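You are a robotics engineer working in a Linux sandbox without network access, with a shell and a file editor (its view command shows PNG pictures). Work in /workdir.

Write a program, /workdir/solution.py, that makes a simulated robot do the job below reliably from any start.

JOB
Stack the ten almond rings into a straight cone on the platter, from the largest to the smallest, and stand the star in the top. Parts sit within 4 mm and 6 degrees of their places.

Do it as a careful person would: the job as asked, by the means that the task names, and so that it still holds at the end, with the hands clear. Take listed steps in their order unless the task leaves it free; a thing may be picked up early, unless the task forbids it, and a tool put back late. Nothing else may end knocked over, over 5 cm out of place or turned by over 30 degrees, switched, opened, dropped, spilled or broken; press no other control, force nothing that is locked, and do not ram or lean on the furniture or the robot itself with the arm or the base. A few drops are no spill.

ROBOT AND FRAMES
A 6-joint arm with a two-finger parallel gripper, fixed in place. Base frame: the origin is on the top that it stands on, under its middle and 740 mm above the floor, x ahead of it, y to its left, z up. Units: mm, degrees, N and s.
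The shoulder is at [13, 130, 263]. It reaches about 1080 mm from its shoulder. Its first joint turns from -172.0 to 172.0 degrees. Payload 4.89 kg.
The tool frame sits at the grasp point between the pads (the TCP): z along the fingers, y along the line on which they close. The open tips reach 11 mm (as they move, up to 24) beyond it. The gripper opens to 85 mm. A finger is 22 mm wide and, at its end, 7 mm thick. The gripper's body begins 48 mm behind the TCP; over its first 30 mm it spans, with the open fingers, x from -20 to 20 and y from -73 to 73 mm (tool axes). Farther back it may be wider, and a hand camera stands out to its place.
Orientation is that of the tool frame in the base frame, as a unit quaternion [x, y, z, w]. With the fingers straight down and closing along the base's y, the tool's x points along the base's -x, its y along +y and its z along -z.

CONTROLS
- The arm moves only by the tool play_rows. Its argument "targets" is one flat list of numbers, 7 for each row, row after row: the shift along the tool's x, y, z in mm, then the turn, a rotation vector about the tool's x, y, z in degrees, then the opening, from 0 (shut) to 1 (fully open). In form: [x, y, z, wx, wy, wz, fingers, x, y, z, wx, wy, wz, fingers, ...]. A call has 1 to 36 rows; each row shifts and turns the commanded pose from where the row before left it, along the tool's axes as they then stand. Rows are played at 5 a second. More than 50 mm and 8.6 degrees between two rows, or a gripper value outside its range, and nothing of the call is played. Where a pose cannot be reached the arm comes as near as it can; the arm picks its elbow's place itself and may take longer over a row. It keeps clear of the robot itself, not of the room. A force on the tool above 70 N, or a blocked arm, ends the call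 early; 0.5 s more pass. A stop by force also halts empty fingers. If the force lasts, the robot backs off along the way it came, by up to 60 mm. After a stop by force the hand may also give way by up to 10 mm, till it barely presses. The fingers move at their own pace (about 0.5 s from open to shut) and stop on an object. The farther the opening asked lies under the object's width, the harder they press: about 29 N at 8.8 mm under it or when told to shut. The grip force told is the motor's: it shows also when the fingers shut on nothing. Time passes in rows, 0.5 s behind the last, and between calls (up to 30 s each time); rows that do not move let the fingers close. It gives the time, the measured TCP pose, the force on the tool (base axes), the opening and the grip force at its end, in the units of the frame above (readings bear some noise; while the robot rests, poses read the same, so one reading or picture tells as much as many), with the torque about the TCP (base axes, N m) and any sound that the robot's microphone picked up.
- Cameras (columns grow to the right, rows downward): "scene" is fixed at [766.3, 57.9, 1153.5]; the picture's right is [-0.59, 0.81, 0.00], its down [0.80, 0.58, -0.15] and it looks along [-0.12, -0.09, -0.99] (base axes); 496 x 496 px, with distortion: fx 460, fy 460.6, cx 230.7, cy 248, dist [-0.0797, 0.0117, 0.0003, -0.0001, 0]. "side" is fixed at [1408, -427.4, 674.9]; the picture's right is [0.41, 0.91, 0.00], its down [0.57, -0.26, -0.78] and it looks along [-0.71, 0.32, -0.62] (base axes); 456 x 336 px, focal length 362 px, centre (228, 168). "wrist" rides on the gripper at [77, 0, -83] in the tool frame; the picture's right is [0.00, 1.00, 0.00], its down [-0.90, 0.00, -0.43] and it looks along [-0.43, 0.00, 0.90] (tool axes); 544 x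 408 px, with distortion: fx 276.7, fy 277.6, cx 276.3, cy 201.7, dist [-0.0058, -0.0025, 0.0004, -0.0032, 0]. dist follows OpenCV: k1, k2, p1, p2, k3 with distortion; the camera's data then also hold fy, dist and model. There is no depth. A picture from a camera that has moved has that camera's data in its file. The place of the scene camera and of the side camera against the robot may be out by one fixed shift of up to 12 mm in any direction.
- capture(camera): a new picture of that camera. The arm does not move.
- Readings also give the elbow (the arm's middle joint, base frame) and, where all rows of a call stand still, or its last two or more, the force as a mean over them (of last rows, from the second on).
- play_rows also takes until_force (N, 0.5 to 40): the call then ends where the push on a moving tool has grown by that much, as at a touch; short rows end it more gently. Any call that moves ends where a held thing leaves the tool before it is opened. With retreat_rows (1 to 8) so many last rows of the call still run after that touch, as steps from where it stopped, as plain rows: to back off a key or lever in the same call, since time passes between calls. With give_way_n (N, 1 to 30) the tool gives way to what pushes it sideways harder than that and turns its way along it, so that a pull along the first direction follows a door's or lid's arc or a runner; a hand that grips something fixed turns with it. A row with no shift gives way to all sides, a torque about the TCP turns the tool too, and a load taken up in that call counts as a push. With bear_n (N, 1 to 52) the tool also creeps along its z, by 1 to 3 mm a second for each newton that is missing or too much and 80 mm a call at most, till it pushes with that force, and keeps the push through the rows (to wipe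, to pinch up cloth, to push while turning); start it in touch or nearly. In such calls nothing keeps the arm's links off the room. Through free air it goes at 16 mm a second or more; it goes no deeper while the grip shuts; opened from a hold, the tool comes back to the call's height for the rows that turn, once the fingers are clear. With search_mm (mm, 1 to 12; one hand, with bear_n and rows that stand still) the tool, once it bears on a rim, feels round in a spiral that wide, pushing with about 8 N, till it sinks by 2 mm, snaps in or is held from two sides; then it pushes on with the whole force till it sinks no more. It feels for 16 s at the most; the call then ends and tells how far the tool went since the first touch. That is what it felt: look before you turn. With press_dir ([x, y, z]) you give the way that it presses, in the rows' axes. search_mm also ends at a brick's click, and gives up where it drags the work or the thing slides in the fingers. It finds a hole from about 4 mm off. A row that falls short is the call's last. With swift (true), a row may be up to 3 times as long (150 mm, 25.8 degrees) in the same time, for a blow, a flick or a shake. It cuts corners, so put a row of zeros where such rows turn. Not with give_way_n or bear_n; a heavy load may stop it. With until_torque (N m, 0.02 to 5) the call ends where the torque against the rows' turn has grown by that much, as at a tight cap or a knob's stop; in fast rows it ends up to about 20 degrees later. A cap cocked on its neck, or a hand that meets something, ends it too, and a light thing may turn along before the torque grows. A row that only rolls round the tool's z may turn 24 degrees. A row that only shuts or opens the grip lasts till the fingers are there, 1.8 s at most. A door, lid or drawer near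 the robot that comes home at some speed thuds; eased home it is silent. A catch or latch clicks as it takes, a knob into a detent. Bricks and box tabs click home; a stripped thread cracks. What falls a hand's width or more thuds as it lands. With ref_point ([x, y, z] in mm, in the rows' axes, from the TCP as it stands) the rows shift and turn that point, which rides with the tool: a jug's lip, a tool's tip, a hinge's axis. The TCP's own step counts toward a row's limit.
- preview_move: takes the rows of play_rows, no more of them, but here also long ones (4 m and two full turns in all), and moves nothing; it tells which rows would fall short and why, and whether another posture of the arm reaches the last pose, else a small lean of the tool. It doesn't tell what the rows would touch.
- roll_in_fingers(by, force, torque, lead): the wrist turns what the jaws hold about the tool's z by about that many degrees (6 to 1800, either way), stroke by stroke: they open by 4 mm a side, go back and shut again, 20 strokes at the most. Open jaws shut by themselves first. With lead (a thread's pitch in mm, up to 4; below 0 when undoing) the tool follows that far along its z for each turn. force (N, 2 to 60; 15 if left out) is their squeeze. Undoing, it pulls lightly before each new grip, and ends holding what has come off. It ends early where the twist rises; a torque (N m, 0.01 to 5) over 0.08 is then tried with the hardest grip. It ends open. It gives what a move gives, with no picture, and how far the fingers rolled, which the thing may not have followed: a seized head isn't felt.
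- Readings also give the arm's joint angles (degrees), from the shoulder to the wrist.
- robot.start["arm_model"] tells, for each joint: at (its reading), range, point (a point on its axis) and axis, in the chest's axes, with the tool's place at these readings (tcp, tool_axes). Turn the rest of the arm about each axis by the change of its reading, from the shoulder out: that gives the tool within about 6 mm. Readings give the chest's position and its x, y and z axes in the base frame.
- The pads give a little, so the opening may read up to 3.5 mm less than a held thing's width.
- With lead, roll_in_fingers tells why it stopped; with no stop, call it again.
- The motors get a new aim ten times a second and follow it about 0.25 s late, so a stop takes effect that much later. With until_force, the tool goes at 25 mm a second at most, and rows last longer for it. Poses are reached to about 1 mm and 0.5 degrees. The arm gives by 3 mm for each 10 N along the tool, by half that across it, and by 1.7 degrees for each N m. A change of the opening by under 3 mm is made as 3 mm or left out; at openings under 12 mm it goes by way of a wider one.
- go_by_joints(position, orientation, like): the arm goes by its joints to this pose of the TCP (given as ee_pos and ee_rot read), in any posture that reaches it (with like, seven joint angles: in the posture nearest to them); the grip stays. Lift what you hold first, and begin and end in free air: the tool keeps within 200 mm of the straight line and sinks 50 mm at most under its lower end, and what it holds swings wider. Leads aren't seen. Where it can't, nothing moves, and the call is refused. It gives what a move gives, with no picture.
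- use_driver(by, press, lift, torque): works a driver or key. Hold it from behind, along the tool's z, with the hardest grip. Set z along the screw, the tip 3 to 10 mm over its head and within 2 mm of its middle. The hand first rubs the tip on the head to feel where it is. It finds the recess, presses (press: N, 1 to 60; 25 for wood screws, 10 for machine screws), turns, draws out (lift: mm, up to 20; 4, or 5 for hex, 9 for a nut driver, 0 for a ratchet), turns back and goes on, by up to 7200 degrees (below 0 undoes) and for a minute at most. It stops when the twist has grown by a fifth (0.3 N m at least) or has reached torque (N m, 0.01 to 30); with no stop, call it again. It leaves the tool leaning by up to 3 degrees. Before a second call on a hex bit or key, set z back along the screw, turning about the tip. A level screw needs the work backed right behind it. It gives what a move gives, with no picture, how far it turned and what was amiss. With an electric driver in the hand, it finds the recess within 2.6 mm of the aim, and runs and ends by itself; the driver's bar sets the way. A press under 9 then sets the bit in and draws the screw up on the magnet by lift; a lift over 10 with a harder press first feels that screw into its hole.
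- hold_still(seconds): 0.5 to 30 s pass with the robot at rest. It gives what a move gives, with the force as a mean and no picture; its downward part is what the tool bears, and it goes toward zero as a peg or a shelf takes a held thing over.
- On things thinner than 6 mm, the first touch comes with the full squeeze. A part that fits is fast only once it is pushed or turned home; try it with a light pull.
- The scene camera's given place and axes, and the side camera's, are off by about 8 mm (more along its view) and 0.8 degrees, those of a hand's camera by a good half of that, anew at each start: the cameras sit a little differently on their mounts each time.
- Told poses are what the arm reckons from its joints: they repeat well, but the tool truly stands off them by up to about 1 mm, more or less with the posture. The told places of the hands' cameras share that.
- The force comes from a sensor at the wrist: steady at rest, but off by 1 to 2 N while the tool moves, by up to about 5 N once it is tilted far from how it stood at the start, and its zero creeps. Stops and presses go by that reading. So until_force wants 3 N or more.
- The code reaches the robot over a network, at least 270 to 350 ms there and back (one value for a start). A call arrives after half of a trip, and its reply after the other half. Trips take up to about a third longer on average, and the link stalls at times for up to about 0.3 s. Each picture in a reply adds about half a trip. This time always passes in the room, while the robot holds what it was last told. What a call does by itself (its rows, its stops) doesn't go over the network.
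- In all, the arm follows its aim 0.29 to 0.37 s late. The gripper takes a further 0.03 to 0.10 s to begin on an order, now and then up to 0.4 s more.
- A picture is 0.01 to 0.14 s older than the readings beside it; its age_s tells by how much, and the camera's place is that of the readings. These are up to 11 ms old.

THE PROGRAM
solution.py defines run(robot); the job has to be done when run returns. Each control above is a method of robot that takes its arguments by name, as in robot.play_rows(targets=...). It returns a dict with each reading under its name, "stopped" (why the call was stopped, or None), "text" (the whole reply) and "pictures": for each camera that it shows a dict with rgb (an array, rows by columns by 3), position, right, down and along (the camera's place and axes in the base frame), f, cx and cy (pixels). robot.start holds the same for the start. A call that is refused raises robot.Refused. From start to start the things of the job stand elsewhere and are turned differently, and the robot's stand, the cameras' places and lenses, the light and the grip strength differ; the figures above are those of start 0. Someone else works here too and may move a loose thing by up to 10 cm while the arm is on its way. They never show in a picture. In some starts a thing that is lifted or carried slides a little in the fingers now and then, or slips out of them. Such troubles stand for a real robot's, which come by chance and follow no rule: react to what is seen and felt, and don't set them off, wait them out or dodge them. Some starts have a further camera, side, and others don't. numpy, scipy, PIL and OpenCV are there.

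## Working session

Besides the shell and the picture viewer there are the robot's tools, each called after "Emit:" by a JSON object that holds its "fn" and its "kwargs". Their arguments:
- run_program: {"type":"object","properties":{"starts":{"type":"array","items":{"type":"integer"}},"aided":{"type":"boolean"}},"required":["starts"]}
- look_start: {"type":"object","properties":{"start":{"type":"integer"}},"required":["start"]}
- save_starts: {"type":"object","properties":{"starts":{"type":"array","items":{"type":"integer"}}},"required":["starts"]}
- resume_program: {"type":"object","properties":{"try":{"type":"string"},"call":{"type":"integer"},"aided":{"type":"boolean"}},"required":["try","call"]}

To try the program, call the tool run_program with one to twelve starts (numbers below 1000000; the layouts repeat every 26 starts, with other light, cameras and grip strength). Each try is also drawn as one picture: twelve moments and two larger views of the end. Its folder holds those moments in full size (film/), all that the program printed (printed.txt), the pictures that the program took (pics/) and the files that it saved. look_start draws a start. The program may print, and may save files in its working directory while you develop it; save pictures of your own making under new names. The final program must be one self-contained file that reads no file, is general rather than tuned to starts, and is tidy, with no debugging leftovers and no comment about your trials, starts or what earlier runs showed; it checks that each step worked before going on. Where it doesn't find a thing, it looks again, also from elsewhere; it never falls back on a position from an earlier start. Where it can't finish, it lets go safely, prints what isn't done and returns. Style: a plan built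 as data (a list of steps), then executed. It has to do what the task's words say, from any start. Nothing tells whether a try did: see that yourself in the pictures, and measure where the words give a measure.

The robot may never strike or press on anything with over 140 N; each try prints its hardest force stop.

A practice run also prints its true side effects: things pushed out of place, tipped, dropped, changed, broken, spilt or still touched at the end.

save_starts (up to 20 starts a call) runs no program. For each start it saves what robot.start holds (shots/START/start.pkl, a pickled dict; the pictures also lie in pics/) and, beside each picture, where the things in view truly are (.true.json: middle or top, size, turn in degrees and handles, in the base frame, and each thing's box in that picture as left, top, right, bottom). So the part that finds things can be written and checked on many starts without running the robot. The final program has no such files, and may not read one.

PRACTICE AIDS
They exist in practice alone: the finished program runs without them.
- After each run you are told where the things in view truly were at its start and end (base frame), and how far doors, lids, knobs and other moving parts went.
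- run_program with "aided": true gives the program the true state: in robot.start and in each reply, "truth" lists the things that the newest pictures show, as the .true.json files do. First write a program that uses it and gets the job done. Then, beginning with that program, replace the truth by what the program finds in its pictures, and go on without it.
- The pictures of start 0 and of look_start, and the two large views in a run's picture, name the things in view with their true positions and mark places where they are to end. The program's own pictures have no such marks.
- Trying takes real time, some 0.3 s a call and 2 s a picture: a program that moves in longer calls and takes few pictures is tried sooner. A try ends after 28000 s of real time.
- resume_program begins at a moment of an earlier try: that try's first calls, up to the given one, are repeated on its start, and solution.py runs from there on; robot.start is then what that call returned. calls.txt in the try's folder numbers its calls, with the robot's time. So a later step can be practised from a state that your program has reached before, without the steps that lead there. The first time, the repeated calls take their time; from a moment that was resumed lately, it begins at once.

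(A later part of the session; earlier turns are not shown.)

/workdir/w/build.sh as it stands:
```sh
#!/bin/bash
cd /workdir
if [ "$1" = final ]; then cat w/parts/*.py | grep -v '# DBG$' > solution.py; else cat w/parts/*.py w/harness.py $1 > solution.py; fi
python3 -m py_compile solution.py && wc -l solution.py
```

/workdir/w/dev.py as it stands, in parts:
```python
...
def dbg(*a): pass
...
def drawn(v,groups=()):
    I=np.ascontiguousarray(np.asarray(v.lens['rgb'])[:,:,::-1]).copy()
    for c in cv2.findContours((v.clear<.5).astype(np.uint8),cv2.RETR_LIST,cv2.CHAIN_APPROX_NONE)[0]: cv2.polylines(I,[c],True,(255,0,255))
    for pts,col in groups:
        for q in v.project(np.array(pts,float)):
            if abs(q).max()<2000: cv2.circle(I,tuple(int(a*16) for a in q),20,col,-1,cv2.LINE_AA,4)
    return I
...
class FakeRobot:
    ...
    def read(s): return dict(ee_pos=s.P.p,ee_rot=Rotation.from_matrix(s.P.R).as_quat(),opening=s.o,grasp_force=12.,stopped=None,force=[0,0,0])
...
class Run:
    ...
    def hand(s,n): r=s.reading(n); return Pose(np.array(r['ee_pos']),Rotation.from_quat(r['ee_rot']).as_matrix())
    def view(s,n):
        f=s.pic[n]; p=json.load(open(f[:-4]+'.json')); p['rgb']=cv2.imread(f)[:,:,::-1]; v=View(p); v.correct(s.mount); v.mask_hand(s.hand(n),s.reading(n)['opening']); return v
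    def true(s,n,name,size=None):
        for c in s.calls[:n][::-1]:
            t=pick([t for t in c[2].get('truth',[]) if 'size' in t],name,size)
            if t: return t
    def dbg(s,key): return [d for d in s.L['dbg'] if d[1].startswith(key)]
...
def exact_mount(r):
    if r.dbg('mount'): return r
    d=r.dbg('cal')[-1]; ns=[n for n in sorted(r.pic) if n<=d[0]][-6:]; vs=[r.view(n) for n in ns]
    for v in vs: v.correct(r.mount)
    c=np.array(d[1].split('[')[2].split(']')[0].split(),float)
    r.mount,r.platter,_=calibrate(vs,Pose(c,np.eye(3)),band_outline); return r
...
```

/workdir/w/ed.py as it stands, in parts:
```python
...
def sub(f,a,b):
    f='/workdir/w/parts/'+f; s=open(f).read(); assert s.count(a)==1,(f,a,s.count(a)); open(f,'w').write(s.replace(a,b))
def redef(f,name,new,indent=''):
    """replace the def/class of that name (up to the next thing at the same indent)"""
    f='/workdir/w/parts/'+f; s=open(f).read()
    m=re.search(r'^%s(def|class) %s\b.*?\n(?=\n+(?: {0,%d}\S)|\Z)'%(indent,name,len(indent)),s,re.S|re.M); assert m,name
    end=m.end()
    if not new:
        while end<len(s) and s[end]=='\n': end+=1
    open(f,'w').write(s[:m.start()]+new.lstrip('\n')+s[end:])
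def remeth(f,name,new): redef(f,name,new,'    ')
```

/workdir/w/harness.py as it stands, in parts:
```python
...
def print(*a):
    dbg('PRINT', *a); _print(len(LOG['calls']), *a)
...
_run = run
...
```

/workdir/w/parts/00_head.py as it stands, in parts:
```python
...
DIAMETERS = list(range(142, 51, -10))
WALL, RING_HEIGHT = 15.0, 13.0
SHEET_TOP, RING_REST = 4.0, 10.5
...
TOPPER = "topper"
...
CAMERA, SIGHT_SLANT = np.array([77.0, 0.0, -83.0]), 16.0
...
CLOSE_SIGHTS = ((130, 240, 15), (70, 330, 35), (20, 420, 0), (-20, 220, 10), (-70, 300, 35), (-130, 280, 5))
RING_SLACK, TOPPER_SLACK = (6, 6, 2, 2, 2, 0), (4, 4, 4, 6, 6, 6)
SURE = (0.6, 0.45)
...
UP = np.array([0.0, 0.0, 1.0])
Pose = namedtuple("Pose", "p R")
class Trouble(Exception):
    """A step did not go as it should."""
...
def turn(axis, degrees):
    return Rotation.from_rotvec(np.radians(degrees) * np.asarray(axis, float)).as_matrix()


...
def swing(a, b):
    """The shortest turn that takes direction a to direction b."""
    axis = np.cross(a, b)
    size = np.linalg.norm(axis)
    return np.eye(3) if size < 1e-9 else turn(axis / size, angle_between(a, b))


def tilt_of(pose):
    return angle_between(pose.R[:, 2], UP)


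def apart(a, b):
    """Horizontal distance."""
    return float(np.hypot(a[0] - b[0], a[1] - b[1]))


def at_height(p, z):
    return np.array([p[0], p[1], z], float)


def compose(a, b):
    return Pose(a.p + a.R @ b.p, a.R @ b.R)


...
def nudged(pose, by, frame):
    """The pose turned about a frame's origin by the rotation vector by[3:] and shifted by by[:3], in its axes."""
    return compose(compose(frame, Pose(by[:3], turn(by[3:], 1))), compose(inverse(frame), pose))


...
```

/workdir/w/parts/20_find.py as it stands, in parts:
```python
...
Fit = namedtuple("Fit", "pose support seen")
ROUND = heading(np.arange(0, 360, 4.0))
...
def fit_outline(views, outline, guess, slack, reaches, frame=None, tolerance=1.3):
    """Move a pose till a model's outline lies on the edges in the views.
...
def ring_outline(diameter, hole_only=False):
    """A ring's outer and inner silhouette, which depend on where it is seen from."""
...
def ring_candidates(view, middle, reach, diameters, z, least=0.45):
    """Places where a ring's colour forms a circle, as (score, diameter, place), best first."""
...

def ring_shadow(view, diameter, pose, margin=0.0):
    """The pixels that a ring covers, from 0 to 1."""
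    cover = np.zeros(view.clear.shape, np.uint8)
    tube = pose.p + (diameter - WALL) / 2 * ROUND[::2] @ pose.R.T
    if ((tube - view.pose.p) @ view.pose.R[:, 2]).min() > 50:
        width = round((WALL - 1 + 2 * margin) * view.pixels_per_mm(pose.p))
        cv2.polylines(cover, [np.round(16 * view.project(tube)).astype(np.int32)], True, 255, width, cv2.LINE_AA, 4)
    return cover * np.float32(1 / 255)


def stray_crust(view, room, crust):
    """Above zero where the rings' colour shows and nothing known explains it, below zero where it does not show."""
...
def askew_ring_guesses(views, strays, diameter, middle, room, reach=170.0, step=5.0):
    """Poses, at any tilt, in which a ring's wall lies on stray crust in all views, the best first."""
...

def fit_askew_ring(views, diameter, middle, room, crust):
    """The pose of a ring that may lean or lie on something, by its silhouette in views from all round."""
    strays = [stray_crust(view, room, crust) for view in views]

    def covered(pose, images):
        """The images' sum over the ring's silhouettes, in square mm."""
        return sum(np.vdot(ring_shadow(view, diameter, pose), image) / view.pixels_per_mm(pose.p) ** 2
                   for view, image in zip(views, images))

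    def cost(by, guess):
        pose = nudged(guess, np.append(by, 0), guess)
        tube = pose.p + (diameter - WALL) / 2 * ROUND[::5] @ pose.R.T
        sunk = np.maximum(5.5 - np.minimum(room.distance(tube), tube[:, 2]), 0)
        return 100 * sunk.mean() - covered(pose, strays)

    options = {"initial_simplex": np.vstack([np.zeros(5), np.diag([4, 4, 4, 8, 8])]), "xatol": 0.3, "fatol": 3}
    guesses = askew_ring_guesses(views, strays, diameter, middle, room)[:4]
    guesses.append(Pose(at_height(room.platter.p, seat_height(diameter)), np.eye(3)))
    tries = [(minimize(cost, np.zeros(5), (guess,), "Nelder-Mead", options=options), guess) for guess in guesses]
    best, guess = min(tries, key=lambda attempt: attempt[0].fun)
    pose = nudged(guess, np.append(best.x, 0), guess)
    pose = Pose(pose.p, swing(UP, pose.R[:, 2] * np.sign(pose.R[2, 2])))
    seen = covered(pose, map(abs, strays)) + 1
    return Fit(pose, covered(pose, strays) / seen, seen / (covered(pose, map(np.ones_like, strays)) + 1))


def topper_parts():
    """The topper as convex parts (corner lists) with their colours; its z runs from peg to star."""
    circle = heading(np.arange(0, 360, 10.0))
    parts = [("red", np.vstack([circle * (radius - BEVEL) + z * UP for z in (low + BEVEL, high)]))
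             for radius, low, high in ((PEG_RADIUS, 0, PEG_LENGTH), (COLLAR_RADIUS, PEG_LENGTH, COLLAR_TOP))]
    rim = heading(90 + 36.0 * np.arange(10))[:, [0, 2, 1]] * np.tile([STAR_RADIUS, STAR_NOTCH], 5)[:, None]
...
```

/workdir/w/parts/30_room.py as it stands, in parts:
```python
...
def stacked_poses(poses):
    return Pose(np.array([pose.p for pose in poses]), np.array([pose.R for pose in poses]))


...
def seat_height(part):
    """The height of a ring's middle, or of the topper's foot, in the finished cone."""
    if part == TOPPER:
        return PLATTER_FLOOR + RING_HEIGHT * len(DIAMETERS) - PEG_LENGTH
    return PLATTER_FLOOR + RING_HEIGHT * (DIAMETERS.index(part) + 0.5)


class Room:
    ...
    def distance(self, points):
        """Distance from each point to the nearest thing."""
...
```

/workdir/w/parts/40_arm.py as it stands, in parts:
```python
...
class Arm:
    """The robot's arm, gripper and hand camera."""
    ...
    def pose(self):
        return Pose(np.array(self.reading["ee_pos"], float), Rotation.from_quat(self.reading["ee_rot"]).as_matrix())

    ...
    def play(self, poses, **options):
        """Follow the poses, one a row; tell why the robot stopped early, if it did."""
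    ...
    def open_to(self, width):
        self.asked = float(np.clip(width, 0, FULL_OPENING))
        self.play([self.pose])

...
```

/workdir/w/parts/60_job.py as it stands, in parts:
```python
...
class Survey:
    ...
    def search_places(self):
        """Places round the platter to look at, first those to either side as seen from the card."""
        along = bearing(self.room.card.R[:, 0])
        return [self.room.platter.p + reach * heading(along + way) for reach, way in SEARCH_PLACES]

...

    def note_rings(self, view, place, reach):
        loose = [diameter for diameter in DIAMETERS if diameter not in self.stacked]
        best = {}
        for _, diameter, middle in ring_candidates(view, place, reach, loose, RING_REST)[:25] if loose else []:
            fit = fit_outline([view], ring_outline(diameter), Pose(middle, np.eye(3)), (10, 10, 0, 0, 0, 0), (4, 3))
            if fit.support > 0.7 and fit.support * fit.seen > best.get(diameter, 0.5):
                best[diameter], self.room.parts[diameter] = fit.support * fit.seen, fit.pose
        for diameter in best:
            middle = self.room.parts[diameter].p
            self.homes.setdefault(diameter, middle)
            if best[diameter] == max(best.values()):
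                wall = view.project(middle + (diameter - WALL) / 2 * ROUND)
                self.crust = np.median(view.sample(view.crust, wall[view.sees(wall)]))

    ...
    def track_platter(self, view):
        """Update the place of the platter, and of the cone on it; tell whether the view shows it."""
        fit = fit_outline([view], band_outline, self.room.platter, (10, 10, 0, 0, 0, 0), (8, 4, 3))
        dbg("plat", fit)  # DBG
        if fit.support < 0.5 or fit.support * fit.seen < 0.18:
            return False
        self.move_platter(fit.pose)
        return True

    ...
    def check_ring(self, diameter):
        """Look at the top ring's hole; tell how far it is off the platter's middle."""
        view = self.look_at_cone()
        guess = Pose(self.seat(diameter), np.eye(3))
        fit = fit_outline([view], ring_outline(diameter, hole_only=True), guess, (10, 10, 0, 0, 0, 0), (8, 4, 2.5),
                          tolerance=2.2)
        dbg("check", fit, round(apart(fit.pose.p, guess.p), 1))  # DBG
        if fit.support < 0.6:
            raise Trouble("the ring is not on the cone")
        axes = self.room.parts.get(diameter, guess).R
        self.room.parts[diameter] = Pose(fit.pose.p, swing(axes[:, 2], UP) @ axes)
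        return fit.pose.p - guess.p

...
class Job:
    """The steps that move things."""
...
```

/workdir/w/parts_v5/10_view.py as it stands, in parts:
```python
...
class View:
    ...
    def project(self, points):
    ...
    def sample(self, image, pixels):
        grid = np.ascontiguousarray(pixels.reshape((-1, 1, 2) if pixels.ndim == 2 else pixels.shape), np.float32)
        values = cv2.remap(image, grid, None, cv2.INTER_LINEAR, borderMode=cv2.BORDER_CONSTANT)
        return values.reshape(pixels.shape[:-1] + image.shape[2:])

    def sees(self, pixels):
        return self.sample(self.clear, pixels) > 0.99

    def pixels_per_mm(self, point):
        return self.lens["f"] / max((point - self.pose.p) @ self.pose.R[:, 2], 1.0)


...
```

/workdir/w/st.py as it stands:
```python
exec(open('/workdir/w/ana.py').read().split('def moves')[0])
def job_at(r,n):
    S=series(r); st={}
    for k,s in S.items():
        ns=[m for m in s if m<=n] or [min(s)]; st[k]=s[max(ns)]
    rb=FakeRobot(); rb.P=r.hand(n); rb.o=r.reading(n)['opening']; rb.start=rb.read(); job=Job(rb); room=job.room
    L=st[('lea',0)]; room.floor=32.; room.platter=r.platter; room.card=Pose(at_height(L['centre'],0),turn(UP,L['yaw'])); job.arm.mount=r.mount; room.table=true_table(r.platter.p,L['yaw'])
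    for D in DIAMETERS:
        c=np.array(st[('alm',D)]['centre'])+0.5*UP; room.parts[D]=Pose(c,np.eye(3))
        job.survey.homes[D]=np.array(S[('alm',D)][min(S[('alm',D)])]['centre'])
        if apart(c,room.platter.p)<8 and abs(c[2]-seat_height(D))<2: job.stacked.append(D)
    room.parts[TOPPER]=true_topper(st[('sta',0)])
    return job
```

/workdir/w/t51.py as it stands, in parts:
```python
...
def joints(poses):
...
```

```bash
cd /workdir/w && cat > t61.py <<'E'
exec(open('dev.py').read())
r=Run(sys.argv[1])
ns=[n for n in sorted(r.pic) if r.dbg('cal')[-1][0]<n<=r.dbg('map')[0][0]]+[d[0] for d in r.dbg('meas') if d[0]<190]
T={D:np.array(r.true(30,'alm',D)['centre']) for D in DIAMETERS}
for k,n in enumerate(ns):
    v=r.view(n); ax=v.hand.R@turn([0,1,0],-SIGHT_SLANT)@UP; place=v.told.p-ax*v.told.p[2]/ax[2]; out=[]
    for sc,D,m in ring_candidates(v,place,380 if k<2 else 160,DIAMETERS,RING_REST)[:25]:
        f=fit_outline([v],ring_outline(D),Pose(m,np.eye(3)),(10,10,0,0,0,0),(4,3))
        if f.support>0.55 and f.support*f.seen>0.4: out.append('%s%d(%.0f,%.0f) %.2f/%.2f/%.2f'%('' if apart(f.pose.p,T[D])<8 else 'XX',D,*f.pose.p[:2],sc,f.support,f.seen))
    print(n,' | '.join(out))
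E
python3 t61.py 90
```

```text
27 XX72(920,153) 0.73/0.59/1.00 | 102(722,169) 0.72/0.95/0.92 | 122(833,47) 0.68/0.87/1.00 | 82(923,148) 0.56/0.92/1.00 | 132(844,267) 0.54/0.91/1.00
29 112(441,-111) 0.76/0.93/1.00 | XX52(332,-228) 0.70/0.65/1.00 | XX82(543,-193) 0.70/0.72/0.94 | 92(548,-193) 0.69/0.90/0.92 | 142(336,-229) 0.69/0.98/1.00 | XX102(437,-114) 0.63/0.63/1.00 | 62(337,-229) 0.57/0.99/1.00
31 142(337,-229) 0.86/0.93/1.00 | 62(337,-229) 0.77/0.87/1.00
52 102(722,169) 0.77/0.88/1.00 | 132(844,267) 0.74/0.92/1.00 | 52(844,267) 0.67/0.90/1.00
73 122(834,47) 0.69/0.91/1.00 | 82(925,147) 0.58/0.88/1.00
94 112(440,-111) 0.82/0.91/1.00 | 62(336,-228) 0.68/0.87/1.00 | 92(548,-193) 0.49/0.84/0.49
119 102(722,168) 0.46/0.91/1.00
137 XX102(730,175) 0.77/0.87/1.00
147 XX102(730,175) 0.47/0.88/1.00
166 92(548,-192) 0.63/0.89/1.00
```

```bash
cd /workdir/w && cat > t62.py <<'E'
exec(open('dev.py').read())
r=Run(sys.argv[1]); job=Job(FakeRobot()); sv=job.survey; sv.room.platter=r.platter; sv.room.card=Pose(*r.dbg('flat')[0][2][1])
ns=[n for n in sorted(r.pic) if r.dbg('cal')[-1][0]<n<=r.dbg('map')[0][0]]
for n,p in zip(ns,sv.search_places()): sv.note_rings(r.view(n),p,380.); print(n,{D:P.p[:2].round().tolist() for D,P in sv.room.parts.items()})
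for d in r.dbg('meas'):
    D=int(d[1].split()[1])
    if d[0]>180: break
    sv.stacked[:]=[x for x in DIAMETERS if x>D]
    sv.note_rings(r.view(d[0]),sv.room.parts[D].p,160.); print(d[0],D,sv.room.parts[82].p)
E
python3 t62.py 90
```

```text
27 {102: [722.0, 169.0], 122: [833.0, 47.0], 82: [923.0, 148.0], 132: [844.0, 267.0]}
29 {102: [722.0, 169.0], 122: [833.0, 47.0], 82: [543.0, -193.0], 132: [844.0, 267.0], 112: [441.0, -111.0], 92: [548.0, -193.0], 142: [336.0, -229.0], 52: [332.0, -226.0], 62: [337.0, -229.0]}
31 142 [ 543.01 -192.88   10.5 ]
52 132 [ 543.01 -192.88   10.5 ]
73 122 [ 543.01 -192.88   10.5 ]
94 112 [ 543.01 -192.88   10.5 ]
119 102 [ 543.01 -192.88   10.5 ]
137 102 [ 543.01 -192.88   10.5 ]
147 102 [ 543.01 -192.88   10.5 ]
166 92 [ 543.01 -192.88   10.5 ]
```

```bash
cd /workdir/w && cat >> t62.py <<'E'
v=r.view(73)
for sc,D,m in ring_candidates(v,np.array([833,47,10.]),160,DIAMETERS[2:],RING_REST)[:25]:
    f=fit_outline([v],ring_outline(D),Pose(m,np.eye(3)),(10,10,0,0,0,0),(4,3)); print(round(sc,2),D,m,f.pose.p,round(f.support,2),f.seen)
cv2.imwrite('o.png',drawn(v))
E
python3 t62.py 90 | tail -8
```

```text
119 102 [ 543.01 -192.88   10.5 ]
137 102 [ 543.01 -192.88   10.5 ]
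147 102 [ 543.01 -192.88   10.5 ]
166 92 [ 543.01 -192.88   10.5 ]
0.92 112 [834.5  48.5  10.5] [836.88  51.74  10.5 ] 0.38 1.0
0.76 72 [922.  146.   10.5] [920.51 143.54  10.5 ] 0.28 1.0
0.7 122 [832.   51.   10.5] [833.73  46.88  10.5 ] 0.91 1.0
0.57 82 [919.5 148.5  10.5] [925.32 147.47  10.5 ] 0.87 1.0
```

```bash
cd /workdir/w && cat > e.py <<'E'
exec(open('ed.py').read())
sub('20_find.py','''def ring_shadow(view''','''def flat_rings(view, middle, reach, diameters):
    """The poses of the rings that lie flat round a place, by diameter, the plainest first."""
    fits = [(diameter, fit_outline([view], ring_outline(diameter), Pose(place, np.eye(3)), SHIFT_SLACK, (6, 4, 3)))
            for _, diameter, place in ring_candidates(view, middle, reach, diameters, RING_REST)[:25]]
    rings = {}
    for diameter, fit in sorted(fits, key=lambda item: -item[1].support * item[1].seen):
        if fit.support > 0.7 and fit.support * fit.seen > 0.5 and not same_ring(diameter, fit.pose, rings):
            rings.setdefault(diameter, fit.pose)
    return rings


def same_ring(diameter, pose, parts):
    """Those of the parts that would fill the same room as this ring."""
    return [part for part, other in parts.items()
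            if part != TOPPER and abs(part - diameter) < 2 * WALL and np.linalg.norm(other.p - pose.p) < 12]


def ring_shadow(view''')
sub('00_head.py','''RING_SLACK, TOPPER_SLACK = (6, 6, 2, 2, 2, 0), (4, 4, 4, 6, 6, 6)''','''SHIFT_SLACK, RING_SLACK, TOPPER_SLACK = (10, 10, 0, 0, 0, 0), (6, 6, 2, 2, 2, 0), (4, 4, 4, 6, 6, 6)''')
remeth('60_job.py','note_rings','''
    def note_rings(self, view, place, reach):
        loose = [diameter for diameter in DIAMETERS if diameter not in self.stacked]
        rings = flat_rings(view, place, reach, loose) if loose else {}
        for diameter, pose in reversed(rings.items()):
            for other in set(same_ring(diameter, pose, self.room.parts)) - set(self.stacked):
                del self.room.parts[other]
            self.room.parts[diameter] = pose
            self.homes.setdefault(diameter, pose.p)
            wall = view.project(pose.p + (diameter - WALL) / 2 * ROUND)
            self.crust = np.median(view.sample(view.crust, wall[view.sees(wall)]))
''')
sub('60_job.py','self.room.platter, (10, 10, 0, 0, 0, 0), (8, 4, 3))','self.room.platter, SHIFT_SLACK, (8, 4, 3))')
sub('60_job.py','''guess, (10, 10, 0, 0, 0, 0), (8, 4, 2.5),
                          tolerance=2.2)''','''guess, SHIFT_SLACK, (8, 4, 2.5), tolerance=2.2)''')
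redef('20_find.py','fit_askew_ring','''
def fit_askew_ring(views, diameter, middle, room, crust):
    """The pose of a ring that may lean or lie on something, by its silhouette in views from all round."""
    strays = [stray_crust(view, room, crust) for view in views]

    def covered(pose, images, margin=0.0):
        """The images' sum over the ring's silhouettes, in square mm."""
        return sum(np.vdot(ring_shadow(view, diameter, pose, margin), image) / view.pixels_per_mm(pose.p) ** 2
                   for view, image in zip(views, images))

    def standing_out(pose):
        """The stray crust on the silhouettes, less any that spreads beyond them."""
        inside = covered(pose, strays)
        return inside - max(covered(pose, strays, WALL / 2) - inside, 0)

    def cost(by, guess):
        pose = nudged(guess, np.append(by, 0), guess)
        tube = pose.p + (diameter - WALL) / 2 * ROUND[::5] @ pose.R.T
        sunk = np.maximum(5.5 - np.minimum(room.distance(tube), tube[:, 2]), 0)
        return 100 * sunk.mean() - standing_out(pose)

    options = {"initial_simplex": np.vstack([np.zeros(5), np.diag([4, 4, 4, 8, 8])]), "xatol": 0.3, "fatol": 3}
    guesses = askew_ring_guesses(views, strays, diameter, middle, room)[:4]
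    guesses += [Pose(middle, np.eye(3)), Pose(at_height(room.platter.p, seat_height(diameter)), np.eye(3))]
    tries = [(minimize(cost, np.zeros(5), (guess,), "Nelder-Mead", options=options), guess) for guess in guesses]
    best, guess = min(tries, key=lambda attempt: attempt[0].fun)
    pose = nudged(guess, np.append(best.x, 0), guess)
    pose = Pose(pose.p, swing(UP, pose.R[:, 2] * np.sign(pose.R[2, 2])))
    seen = covered(pose, map(abs, strays)) + 1
    return Fit(pose, standing_out(pose) / seen, seen / (covered(pose, map(np.ones_like, strays)) + 1))
''')
E
python3 e.py; python3 t62.py 90 | head -10; cat > t63.py <<'E'
exec(open('st.py').read())
for d in sys.argv[1:]:
    r=exact_mount(Run('/workdir/runs/'+d)); last=None
    for x in r.dbg('askew')[:6]:
        n=x[0]; D=int([m for m in r.dbg('meas') if m[0]>=n][0][1].split()[1]); job=job_at(r,n); room=job.room; true=room.parts.pop(D); t=r.true(n,'alm',D)
        ns=[]; k=n
        while k in r.pic and len(ns)<5: ns.insert(0,k); k-=2
        vs=[r.view(k) for k in ns]; sv=job.survey; keep=dict(room.parts); sv.note_rings(r.view(r.dbg('meas')[0][0]),Pose(*r.dbg('meas')[0][2][2]).p,160) if not job.stacked else None
        j2=job_at(r,30); j2.survey.note_rings(r.view(r.dbg('meas')[0][0]),Pose(*r.dbg('meas')[0][2][2]).p,160); room.parts=keep
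        v=vs[-1]; ax=v.hand.R@turn([0,1,0],-SIGHT_SLANT)@UP; mid=at_height(v.told.p-ax*(v.told.p[2]-25)/ax[2],RING_REST)
        t0=time.time(); a=fit_askew_ring(vs,D,mid,room,j2.survey.crust); f=fit_outline(vs,ring_outline(D),a.pose,(4,4,4,6,6,0),(4,2.5))
        print(d,n,D,len(ns),'true',t['centre'],t['tilt'],'askew',a.pose.p.round(),'t%.0f s%.2f v%.2f'%(tilt_of(a.pose),a.support,a.seen),'edge %.2f'%f.support,'%.1fs'%(time.time()-t0))
E
python3 t63.py 022_start90 022_start76 017_start69 018_start95; for f in ../runs/*/dbg.txt; do grep -H -B3 " lost" $f | grep "grasp\|lost\|PRINT\|inhand" | cut -c9-110; done | head -70
```

```text
27 {122: [833.0, 47.0], 102: [722.0, 169.0], 82: [922.0, 148.0], 132: [844.0, 267.0]}
29 {122: [833.0, 47.0], 102: [722.0, 169.0], 82: [922.0, 148.0], 132: [844.0, 267.0], 92: [548.0, -193.0], 112: [441.0, -111.0], 62: [337.0, -229.0], 142: [336.0, -229.0]}
31 142 [922.48 147.73  10.5 ]
52 132 [922.48 147.73  10.5 ]
73 122 [925.35 147.47  10.5 ]
94 112 [925.35 147.47  10.5 ]
119 102 [925.35 147.47  10.5 ]
137 102 [925.35 147.47  10.5 ]
147 102 [925.35 147.47  10.5 ]
166 92 [925.35 147.47  10.5 ]
022_start90 137 102 5 true [731.0, 173.0, 10.0] 0 askew [730. 175.   6.] t2 s0.98 v0.92 edge 0.83 2.2s
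022_start90 193 82 5 true [925.0, 146.0, 10.0] 0 askew [490. -50.  36.] t89 s0.51 v0.74 edge 0.16 3.1s
022_start90 220 82 5 true [925.0, 146.0, 10.0] 0 askew [472.  35.  14.] t20 s0.38 v0.88 edge 0.08 3.3s
022_start90 238 82 5 true [925.0, 146.0, 10.0] 0 askew [480.  68.   6.] t8 s0.49 v0.83 edge 0.13 3.5s
022_start90 266 82 2 true [925.0, 146.0, 10.0] 0 askew [162. 173.  17.] t7 s0.58 v0.96 edge 0.13 1.9s
022_start90 299 82 4 true [925.0, 146.0, 10.0] 0 askew [178. 140.  29.] t39 s0.33 v0.98 edge 0.03 2.4s
022_start76 216 72 5 true [986.0, -184.0, 10.0] 0 askew [ 986. -183.    9.] t1 s0.90 v0.94 edge 0.92 1.7s
017_start69 249 72 5 true [1073.0, -209.0, 10.0] 0 askew [1073. -209.   11.] t1 s0.86 v0.92 edge 0.73 1.8s
017_start69 292 72 5 true [1075.0, -208.0, 10.0] 0 askew [1075. -208.   11.] t1 s0.86 v0.91 edge 0.74 1.6s
017_start69 412 72 5 true [651.0, -32.0, 105.0] 0 askew [651. -33. 105.] t1 s0.88 v0.07 edge 0.58 2.4s
017_start69 443 72 5 true [651.0, -32.0, 105.0] 0 askew [650. -33. 105.] t0 s0.89 v0.07 edge 0.59 2.7s
017_start69 473 72 5 true [651.0, -32.0, 105.0] 0 askew [650. -33. 105.] t1 s0.89 v0.07 edge 0.61 2.1s
017_start69 503 72 5 true [651.0, -32.0, 105.0] 0 askew [650. -33. 105.] t1 s0.90 v0.07 edge 0.58 2.4s
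018_start95 179 82 5 true [500.0, 208.0, 10.0] 0 askew [500. 208.  10.] t0 s0.88 v0.89 edge 0.87 2.3s
014_start60/dbg.txt-216 inhand [626.5 -115.7 191.8] t0.1 <[625.4 -116.3 191.6] t1.7 s0.78 v0.83> 0.33
014_start60/dbg.txt-217 PRINT stack the 52 mm ring: stopped in row 4: the held thing left the tool; th
014_start60/dbg.txt:217 lost 52 [583.0 -105.2 165.2] t0.1
017_start68/dbg.txt-42 PRINT stack the 142 mm ring: stopped in row 5: the held thing left the tool; th
017_start68/dbg.txt:42 lost 142 [761.1 -405.3 53.3] t0.4
018_start71/dbg.txt-65 PRINT stack the 132 mm ring: stopped in row 5: the held thing left the tool; th
018_start71/dbg.txt:65 lost 132 [297.3 134.5 62.1] t0.6
018_start73/dbg.txt-61 PRINT stack the 132 mm ring: stopped in row 5: the held thing left the tool; th
018_start73/dbg.txt:61 lost 132 [307.4 190.6 65.4] t0.3
022_start76/dbg.txt-205 PRINT stack the 72 mm ring: stopped in row 4: the held thing left the tool; th
022_start76/dbg.txt:205 lost 72 [986.1 -180.3 40.8] t0.4
022_start90/dbg.txt-126 PRINT stack the 102 mm ring: stopped in row 5: the held thing left the tool; t
022_start90/dbg.txt:126 lost 102 [722.6 169.8 64.5] t0.1
```

```bash
cd /workdir/w && cat > sab.py <<'E'

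def dev_run(robot):
    rng = np.random.default_rng(int(np.asarray(robot.start['pictures']['scene']['rgb'], np.int64).sum()) % 100000)
    parts = DIAMETERS[1:] + [TOPPER]
    todo = {parts[k]: str(rng.choice(['route', 'shoulder', 'shoulder'])) for k in rng.choice(len(parts), 3, replace=False)}
    print('SABOTAGE', str(todo))
    place, follow = Job.place, Arm.follow
    def my_place(job, allowance):
        job.arm.sab = todo.pop(job.held.part, None); job.arm.nth = 0
        try: place(job, allowance)
        finally: job.arm.sab = None
    def my_follow(arm, poses):
        kind = getattr(arm, 'sab', None)
        if kind:
            arm.nth += 1
            if arm.nth == {'route': 1, 'shoulder': 2}[kind]:
                share = rng.uniform(0.15, 1.0); k = share * len(poses); i = int(k); a = ([arm.pose] + poses)[i]; b = poses[min(i, len(poses) - 1)]
                follow(arm, poses[:i] + [Pose(a.p + (b.p - a.p) * (k - i), a.R)])
                width = arm.asked; arm.open_to(width + 14); arm.play([arm.pose] * 2); arm.open_to(width); arm.sab = None
                raise Trouble('SABOTAGE %s %.2f' % (kind, share))
        follow(arm, poses)
    Job.place, Arm.follow = my_place, my_follow
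    _run(robot)
E
cat > sh.py <<'E'
exec(open('/workdir/w/ana.py').read().split('def moves')[0])
import re
for d in sorted(sum([glob.glob('/workdir/runs/%s*'%a) for a in sys.argv[1:]],[])):
    r=Run(d); print('==',d[-12:],'leant' if any('leant' in c[2].get('text','') for c in r.calls) else '')
    for n,s,P in r.L['dbg']:
        if s.startswith('PRINT') or s.startswith('aside'): print(n,s[:110])
        if s.startswith('askew'):
            D=int([m for m in r.dbg('meas') if m[0]>=n][0][1].split()[1]); t=r.true(n,'alm',D); print(n,'  ',D,s,'TRUE',t['centre'],t['tilt'])
E
cd .. && w/build.sh w/sab.py
```

```text
1654 solution.py
```

Emit:
{"fn": "run_program", "kwargs": {"starts": [78,80,81,85], "aided": true}}

```text
start 78: the program ran to its end; ended at 1201 s after 632 calls; force stops 0; side effects: none; picture: runs/023_start78/film.png
truly, at the start (base frame, mm): red rimmed platter middle [534.0, -135.0, 7.0], turned 142.0 degrees; almond ring middle [760.0, -407.0, 10.0], turned 135.0 degrees; almond ring middle [257.0, 80.0, 10.0], turned 174.0 degrees; almond ring middle [477.0, 95.0, 10.0], turned -149.0 degrees; almond ring middle [642.0, -303.0, 10.0], turned -114.0 degrees; almond ring middle [369.0, -30.0, 10.0], turned -75.0 degrees; almond ring middle [793.0, -117.0, 10.0], turned 167.0 degrees; almond ring middle [366.0, 174.0, 10.0], turned -1.0 degrees; almond ring middle [970.0, -298.0, 10.0], turned 92.0 degrees; almond ring middle [760.0, -407.0, 10.0], turned 71.0 degrees; almond ring middle [257.0, 80.0, 10.0], turned 110.0 degrees; star topper middle [470.0, 237.0, 33.0], turned 132.0 degrees; lined cookie sheet middle [361.0, 86.0, 7.0], turned 137.0 degrees
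truly, at the end (base frame, mm): red rimmed platter middle [534.0, -135.0, 7.0], turned 142.0 degrees; almond ring middle [535.0, -135.0, 14.0], turned 151.0 degrees; almond ring middle [534.0, -136.0, 27.0], turned 121.0 degrees; almond ring middle [532.0, -134.0, 40.0], turned 168.0 degrees; almond ring middle [534.0, -136.0, 53.0], turned -86.0 degrees; almond ring middle [534.0, -134.0, 66.0], turned -73.0 degrees; almond ring middle [534.0, -136.0, 79.0], turned 153.0 degrees; almond ring middle [534.0, -135.0, 92.0], turned -37.0 degrees; almond ring middle [972.0, -299.0, 10.0], turned 93.0 degrees; almond ring middle [760.0, -407.0, 10.0], turned 71.0 degrees; almond ring middle [257.0, 80.0, 10.0], turned 110.0 degrees; star topper middle [470.0, 237.0, 33.0], turned 132.0 degrees; leaflet middle [368.0, -348.0, 133.0], turned 133.0 degrees; lined cookie sheet middle [361.0, 86.0, 7.0], turned 137.0 degrees
0 SABOTAGE {132: 'route', 112: 'shoulder', 82: 'route'}
56 stack the 132 mm ring: the arm was blocked short of its goal
90 stack the 132 mm ring: SABOTAGE route 0.99
172 stack the 112 mm ring: SABOTAGE shoulder 0.60
292 stack the 82 mm ring: SABOTAGE route 0.78
345 stack the 72 mm ring: the arm was blocked short of its goal
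387 stack the 72 mm ring: the arm was blocked short of its goal
429 stack the 72 mm ring: the arm was blocked short of its goal
449 stack the 72 mm ring: stopped in row 4: the held thing left the tool; the commanded pose is now the measured one
500 stack the 72 mm ring: the arm was blocked short of its goal
545 stack the 72 mm ring: the arm was blocked short of its goal
587 stack the 72 mm ring: the arm was blocked short of its goal
629 stack the 72 mm ring: the arm was blocked short of its goal
632 Not done: stack the 72 mm ring; stack the 62 mm ring; stack the 52 mm ring; check that the cone is straight; stand the star in the top; check that the cone is straight; take the hand clear

start 80: the program ran to its end; ended at 801 s after 417 calls; force stops 0; side effects: none; picture: runs/023_start80/film.png
truly, at the start (base frame, mm): red rimmed platter middle [544.0, 2.0, 7.0], turned 135.0 degrees; almond ring middle [733.0, -290.0, 10.0], turned 134.0 degrees; almond ring middle [258.0, 223.0, 10.0], turned 169.0 degrees; almond ring middle [479.0, 217.0, 10.0], turned -154.0 degrees; almond ring middle [673.0, -129.0, 10.0], turned -69.0 degrees; almond ring middle [360.0, 103.0, 10.0], turned -80.0 degrees; almond ring middle [788.0, -41.0, 10.0], turned 38.0 degrees; almond ring middle [376.0, 306.0, 10.0], turned -6.0 degrees; almond ring middle [871.0, -128.0, 10.0], turned 34.0 degrees; almond ring middle [733.0, -290.0, 10.0], turned 70.0 degrees; almond ring middle [258.0, 223.0, 10.0], turned 105.0 degrees; star topper middle [281.0, 447.0, 13.0], turned -137.0 degrees; leaflet middle [350.0, -187.0, 133.0], turned 135.0 degrees; lined cookie sheet middle [738.0, -187.0, 7.0], turned 134.0 degrees
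truly, at the end (base frame, mm): red rimmed platter middle [544.0, 2.0, 7.0], turned 135.0 degrees; almond ring middle [543.0, 2.0, 14.0], turned 148.0 degrees; almond ring middle [545.0, 3.0, 27.0], turned -161.0 degrees; almond ring middle [545.0, 2.0, 40.0], turned -169.0 degrees; almond ring middle [543.0, 2.0, 53.0], turned -70.0 degrees; almond ring middle [543.0, 3.0, 66.0], turned -125.0 degrees; almond ring middle [544.0, 3.0, 79.0], turned 40.0 degrees; almond ring middle [544.0, 3.0, 92.0], turned -50.0 degrees; almond ring middle [545.0, 2.0, 105.0], turned -20.0 degrees; almond ring middle [545.0, 3.0, 118.0], turned 40.0 degrees; almond ring middle [545.0, 3.0, 131.0], turned 91.0 degrees; star topper middle [545.0, 4.0, 159.0], turned -179.0 degrees; leaflet middle [350.0, -187.0, 133.0], turned 135.0 degrees; lined cookie sheet middle [362.0, 220.0, 7.0], turned 132.0 degrees
0 SABOTAGE {92: 'route', 52: 'route', 72: 'shoulder'}
157 stack the 92 mm ring: SABOTAGE route 0.55
239 stack the 72 mm ring: SABOTAGE shoulder 0.41
333 stack the 52 mm ring: SABOTAGE route 0.86
417 The cone is stacked and the star stands in its top.

start 81: the program ran to its end; ended at 842 s after 432 calls; force stops 0; side effects: none; picture: runs/023_start81/film.png
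truly, at the start (base frame, mm): red rimmed platter middle [526.0, -8.0, 7.0], turned 40.0 degrees; almond ring middle [760.0, -265.0, 10.0], turned 135.0 degrees; almond ring middle [257.0, 209.0, 10.0], turned 175.0 degrees; almond ring middle [477.0, 227.0, 10.0], turned -148.0 degrees; almond ring middle [642.0, -161.0, 10.0], turned -114.0 degrees; almond ring middle [370.0, 101.0, 10.0], turned -74.0 degrees; almond ring middle [795.0, -61.0, 10.0], turned 170.0 degrees; almond ring middle [365.0, 304.0, 10.0], turned 0.0 degrees; almond ring middle [943.0, -99.0, 9.0], turned 104.0 degrees; almond ring middle [760.0, -265.0, 10.0], turned 71.0 degrees; almond ring middle [257.0, 209.0, 10.0], turned 111.0 degrees; star topper middle [390.0, 453.0, 33.0], turned -45.0 degrees; lined cookie sheet middle [360.0, 217.0, 7.0], turned 138.0 degrees
truly, at the end (base frame, mm): red rimmed platter middle [526.0, -8.0, 7.0], turned 40.0 degrees; almond ring middle [526.0, -9.0, 14.0], turned 149.0 degrees; almond ring middle [526.0, -10.0, 27.0], turned 156.0 degrees; almond ring middle [526.0, -9.0, 40.0], turned -147.0 degrees; almond ring middle [526.0, -8.0, 53.0], turned -144.0 degrees; almond ring middle [526.0, -8.0, 66.0], turned -103.0 degrees; almond ring middle [526.0, -9.0, 79.0], turned 175.0 degrees; almond ring middle [527.0, -9.0, 92.0], turned -46.0 degrees; almond ring middle [527.0, -9.0, 105.0], turned 89.0 degrees; almond ring middle [527.0, -8.0, 118.0], turned 27.0 degrees; almond ring middle [526.0, -9.0, 131.0], turned 112.0 degrees; star topper middle [526.0, -8.0, 159.0], turned -105.0 degrees; leaflet middle [384.0, -222.0, 133.0], turned 136.0 degrees; lined cookie sheet middle [360.0, 217.0, 7.0], turned 138.0 degrees
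0 SABOTAGE {132: 'route', 122: 'shoulder', 92: 'route'}
63 stack the 132 mm ring: SABOTAGE route 0.41
120 stack the 122 mm ring: SABOTAGE shoulder 0.19
212 stack the 102 mm ring: a finger came down on something
263 stack the 92 mm ring: SABOTAGE route 0.54
432 The cone is stacked and the star stands in its top.

start 85: the program ran to its end; ended at 892 s after 471 calls; force stops 0; side effects: none; picture: runs/023_start85/film.png
truly, at the start (base frame, mm): red rimmed platter middle [506.0, -32.0, 7.0], turned 135.0 degrees; almond ring middle [716.0, -310.0, 10.0], turned 135.0 degrees; almond ring middle [238.0, 192.0, 10.0], turned 172.0 degrees; almond ring middle [458.0, 196.0, 10.0], turned -151.0 degrees; almond ring middle [621.0, -166.0, 10.0], turned 125.0 degrees; almond ring middle [344.0, 77.0, 10.0], turned -77.0 degrees; almond ring middle [770.0, -59.0, 10.0], turned 86.0 degrees; almond ring middle [351.0, 280.0, 10.0], turned -3.0 degrees; almond ring middle [877.0, -152.0, 10.0], turned -139.0 degrees; almond ring middle [716.0, -310.0, 10.0], turned 71.0 degrees; almond ring middle [238.0, 192.0, 10.0], turned 108.0 degrees; star topper middle [296.0, 376.0, 33.0], turned 156.0 degrees; lined cookie sheet middle [342.0, 193.0, 7.0], turned 135.0 degrees
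truly, at the end (base frame, mm): red rimmed platter middle [506.0, -32.0, 7.0], turned 135.0 degrees; almond ring middle [507.0, -32.0, 14.0], turned 151.0 degrees; almond ring middle [506.0, -32.0, 27.0], turned 52.0 degrees; almond ring middle [506.0, -32.0, 40.0], turned 164.0 degrees; almond ring middle [506.0, -34.0, 53.0], turned 157.0 degrees; almond ring middle [507.0, -33.0, 66.0], turned -92.0 degrees; almond ring middle [506.0, -31.0, 79.0], turned 73.0 degrees; almond ring middle [506.0, -32.0, 92.0], turned -48.0 degrees; almond ring middle [506.0, -31.0, 105.0], turned -134.0 degrees; almond ring middle [506.0, -32.0, 118.0], turned 87.0 degrees; almond ring middle [506.0, -32.0, 131.0], turned 61.0 degrees; star topper middle [507.0, -33.0, 159.0], turned -166.0 degrees; leaflet middle [325.0, -212.0, 133.0], turned 135.0 degrees; lined cookie sheet middle [342.0, 193.0, 7.0], turned 135.0 degrees
0 SABOTAGE {'topper': 'route', 112: 'shoulder', 72: 'route'}
115 stack the 112 mm ring: SABOTAGE shoulder 0.36
170 stack the 112 mm ring: the fingers found nothing
306 stack the 72 mm ring: SABOTAGE route 0.32
419 stand the star in the top: SABOTAGE route 0.60
471 The cone is stacked and the star stands in its top.
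```

```bash
cd /workdir/w && python3 sh.py 023 | cut -c1-170; cat > t64.py <<'E'
exec(open('t51.py').read().split("if __name__")[0])
r=Run(sys.argv[1])
for n in map(int,sys.argv[2:]):
    while r.calls[n-1][0]!='play_rows' or np.linalg.norm(r.hand(n).p-r.hand(n-1).p)<0 : n-=1
    for m in (n-1,n):
        if r.calls[m-1][0]!='play_rows': continue
        h=r.hand(m-1); P=[]
        for row in np.reshape(r.calls[m-1][1]['targets'],(-1,7)): h=compose(h,Pose(row[:3],turn(row[3:6],1))); P.append(h)
        J,K,W=joints(stacked_poses(P)); print(m,[l for l in r.calls[m-1][2]['text'].split('\n') if 'row' in l or 'short' in l],r.calls[m-1][2]['joint angles'],r.hand(m).p)
        if m==n:
          for k in range(len(P))[::max(1,len(P)//8)]: print('  ',k+1,P[k].p,J[k].round())
E
python3 t64.py 78 56 345
```

```text
== /023_start78 
0 PRINT SABOTAGE {132: 'route', 112: 'shoulder', 82: 'route'}
56 PRINT stack the 132 mm ring: the arm was blocked short of its goal
67    132 askew <[257.2 80.2 9.9] t0.3 s0.89 v0.94> <[256.9 80.2 10.8] t0.1 s0.90 v1.00> TRUE [257.0, 80.0, 10.0] 0
90 PRINT stack the 132 mm ring: SABOTAGE route 0.99
101    132 askew <[422.1 -30.0 22.4] t1.1 s0.92 v0.74> <[421.8 -30.1 22.9] t1.1 s0.77 v1.00> TRUE [422.0, -30.0, 23.0] 1
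172 PRINT stack the 112 mm ring: SABOTAGE shoulder 0.60
183    112 askew <[580.1 -196.2 35.7] t33.4 s0.88 v0.61> <[580.7 -196.9 35.8] t34.0 s0.51 v1.00> TRUE [580.0, -197.0, 36.0] 33
193 aside [642.6 -302.8 10.5] t0.0 [688.3 -289.5 31.2] t179.6
292 PRINT stack the 82 mm ring: SABOTAGE route 0.78
303    82 askew <[457.1 7.1 10.4] t0.7 s0.85 v0.88> <[456.7 7.1 11.1] t0.5 s0.87 v1.00> TRUE [456.0, 7.0, 10.0] 0
345 PRINT stack the 72 mm ring: the arm was blocked short of its goal
356    72 askew <[970.8 -298.2 9.3] t6.1 s0.82 v0.89> <[970.4 -297.7 10.3] t6.2 s0.80 v1.00> TRUE [970.0, -298.0, 10.0] 5
365 aside [970.1 -297.8 10.5] t0.0 [970.8 -297.8 26.9] t158.8
387 PRINT stack the 72 mm ring: the arm was blocked short of its goal
398    72 askew <[970.9 -298.3 9.5] t6.1 s0.86 v0.94> <[970.7 -298.0 10.4] t6.3 s0.82 v1.00> TRUE [970.0, -298.0, 10.0] 5
407 aside [970.1 -297.8 10.5] t0.0 [970.2 -297.7 25.9] t159.0
429 PRINT stack the 72 mm ring: the arm was blocked short of its goal
440    72 askew <[972.0 -298.8 9.4] t6.0 s0.86 v0.92> <[971.2 -298.5 10.6] t6.2 s0.81 v1.00> TRUE [971.0, -299.0, 10.0] 5
449 PRINT stack the 72 mm ring: stopped in row 4: the held thing left the tool; the commanded pose is now the meas
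450 aside [970.1 -297.8 10.5] t0.0 [968.9 -296.9 27.3] t152.1
467    72 askew <[973.9 -301.2 9.0] t6.5 s0.75 v0.85> <[973.4 -300.8 10.2] t6.0 s0.81 v1.00> TRUE [973.0, -301.0, 10.0] 5
478 aside [970.1 -297.8 10.5] t0.0 [970.8 -298.4 25.1] t159.0
500 PRINT stack the 72 mm ring: the arm was blocked short of its goal
511    72 askew <[972.4 -299.1 9.3] t6.2 s0.81 v0.89> <[971.7 -298.6 10.5] t6.1 s0.83 v1.00> TRUE [972.0, -299.0, 10.0] 5
522 aside [970.1 -297.8 10.5] t0.0 [970.0 -297.7 26.0] t159.1
545 PRINT stack the 72 mm ring: the arm was blocked short of its goal
556    72 askew <[971.5 -298.1 9.7] t6.0 s0.84 v0.92> <[971.2 -298.0 10.6] t6.3 s0.83 v1.00> TRUE [971.0, -298.0, 10.0] 5
565 aside [970.1 -297.8 10.5] t0.0 [970.3 -297.8 26.7] t152.0
587 PRINT stack the 72 mm ring: the arm was blocked short of its goal
598    72 askew <[971.4 -299.0 9.4] t6.3 s0.81 v0.90> <[971.0 -299.0 10.4] t6.1 s0.82 v1.00> TRUE [971.0, -299.0, 10.0] 5
607 aside [970.1 -297.8 10.5] t0.0 [970.8 -298.1 24.9] t152.3
629 PRINT stack the 72 mm ring: the arm was blocked short of its goal
632 PRINT Not done: stack the 72 mm ring; stack the 62 mm ring; stack the 52 mm ring; check that the cone is strai
== /023_start80 
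0 PRINT SABOTAGE {92: 'route', 52: 'route', 72: 'shoulder'}
157 PRINT stack the 92 mm ring: SABOTAGE route 0.55
168    92 askew <[734.6 -29.9 10.1] t0.4 s0.91 v0.95> <[734.7 -29.9 11.1] t0.1 s0.92 v1.00> TRUE [735.0, -30.0, 10.0] 0
239 PRINT stack the 72 mm ring: SABOTAGE shoulder 0.41
250    72 askew <[647.5 -28.3 17.6] t14.8 s0.88 v0.80> <[648.1 -28.5 18.2] t13.7 s0.67 v1.00> TRUE [648.0, -29.0, 18.0] 13
261 aside [871.4 -126.7 10.5] t0.0 [871.8 -126.5 24.0] t179.7
333 PRINT stack the 52 mm ring: SABOTAGE route 0.86
344    52 askew <[437.0 87.2 10.4] t1.7 s0.83 v0.77> <[436.8 87.0 11.5] t0.1 s0.67 v1.00> TRUE [437.0, 87.0, 10.0] 0
417 PRINT The cone is stacked and the star stands in its top.
== /023_start81 
0 PRINT SABOTAGE {132: 'route', 122: 'shoulder', 92: 'route'}
63 PRINT stack the 132 mm ring: SABOTAGE route 0.41
74    132 askew <[312.2 164.4 22.9] t0.8 s0.96 v0.68> <[311.6 164.4 24.1] t0.1 s0.82 v0.99> TRUE [312.0, 165.0, 23.0] 0
120 PRINT stack the 122 mm ring: SABOTAGE shoulder 0.19
131    122 askew <[495.6 132.2 16.5] t6.6 s0.91 v0.92> <[495.5 132.4 17.0] t6.1 s0.86 v1.00> TRUE [495.0, 132.0, 16.0] 6
140 aside [477.1 227.9 10.5] t0.0 [424.5 227.4 30.6] t179.7
212 PRINT stack the 102 mm ring: a finger came down on something
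223    102 askew <[394.0 152.4 10.3] t0.3 s0.90 v0.94> <[393.8 152.6 11.1] t0.1 s0.90 v1.00> TRUE [394.0, 152.0, 10.0] 0
263 PRINT stack the 92 mm ring: SABOTAGE route 0.54
274    92 askew <[728.0 -47.3 10.8] t0.5 s0.89 v0.93> <[728.2 -47.3 11.5] t0.2 s0.89 v1.00> TRUE [728.0, -47.0, 10.0] 0
432 PRINT The cone is stacked and the star stands in its top.
== /023_start85 
0 PRINT SABOTAGE {'topper': 'route', 112: 'shoulder', 72: 'route'}
115 PRINT stack the 112 mm ring: SABOTAGE shoulder 0.36
126    112 askew <[572.6 -113.1 31.7] t25.1 s0.93 v0.74> <[573.3 -113.8 32.1] t25.6 s0.69 v0.99> TRUE [572.0, -113.0, 32.0] 25
136 aside [621.0 -168.3 10.5] t0.0 [667.1 -156.6 31.0] t179.7
170 PRINT stack the 112 mm ring: the fingers found nothing
181    112 askew <[622.2 -169.3 10.0] t0.0 s0.90 v0.94> <[622.2 -169.3 10.7] t0.0 s0.90 v1.00> TRUE [622.0, -169.0, 10.0] 0
306 PRINT stack the 72 mm ring: SABOTAGE route 0.32
317    72 askew <[809.5 -129.9 10.7] t1.3 s0.81 v0.90> <[809.5 -130.0 11.0] t0.4 s0.89 v1.00> TRUE [809.0, -129.0, 10.0] 0
419 PRINT stand the star in the top: SABOTAGE route 0.60
471 PRINT The cone is stacked and the star stands in its top.
55 [] [-20.9, -43.6, 0.0, 158.0, 114.0, 89.2, 54.5] [260.3  70.5 165.9]
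56 ["out of reach, approached as far as the arm can: row 3 (row 3: the arm would meet the robot's body; short by 20.0 mm and 6.0 degrees)"] [-19.3, -36.4, 0.0, 158.6, 119.9, 87.4, 50.2] [268.3  80.4 150.7]
   1 [260.3  70.5 165.9] [-21. -44. 158. 114.  89.  55.]
   2 [268.3   80.43 148.84] [-20. -36. 159. 120.  87.  50.]
   3 [276.3   90.37 131.78] [-18. -28. 159. 127.  86.  45.]
   4 [284.31 100.3  114.72] [-16. -18. 158. 133.  84.  41.]
   5 [292.31 110.24  97.66] [-14.  -9. 157. 138.  83.  36.]
   6 [300.31 120.17  80.6 ] [-12.  -1. 155. 141.  82.  32.]
   7 [300.31 120.17  80.6 ] [-12.  -1. 155. 141.  82.  32.]
344 ['out of reach, approached as far as the arm can: row 1 (row 1: joint 3 at its end (1 is at the shoulder); short by 6.0 mm and 3.0 degrees)'] [-25.0, 84.6, 0.0, 7.1, 99.5, 94.4, 19.6] [ 966.6 -295.3   65.2]
345 ['out of reach, approached as far as the arm can: row 7 (row 7: joint 3 at its end (1 is at the shoulder); short by 3.0 mm and 0.0 degrees)'] [-24.9, 87.5, 0.0, 2.5, 97.1, 94.7, 19.6] [ 965.4 -295.2   53.8]
   1 [ 966.74 -295.34   63.29] [-25.  85.   6.  99.  94.  20.]
   3 [ 967.01 -295.42   59.48] [-25.  88.   0.  96.  94.  20.]
   5 [ 967.29 -295.51   55.67] [-25.  89.   0.  96.  95.  20.]
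   7 [ 967.57 -295.59   51.86] [-25.  89.   0.  96.  95.  20.]
   9 [ 967.84 -295.67   48.04] [-25.  89.   0.  96.  95.  20.]
   11 [ 968.12 -295.75   44.23] [-25.  89.   0.  96.  95.  20.]
   13 [ 968.4  -295.84   40.42] [-25.  90.   0.  95.  95.  20.]
   15 [ 968.67 -295.92   36.61] [-25.  90.   0.  95.  95.  20.]
   17 [ 968.95 -296.     32.79] [-25.  90.   0.  95.  95.  20.]
   19 [ 969.23 -296.08   28.98] [-25.  90.   0.  95.  95.  20.]
   21 [ 969.5  -296.16   25.17] [-25.  90.   0.  95.  95.  20.]
```

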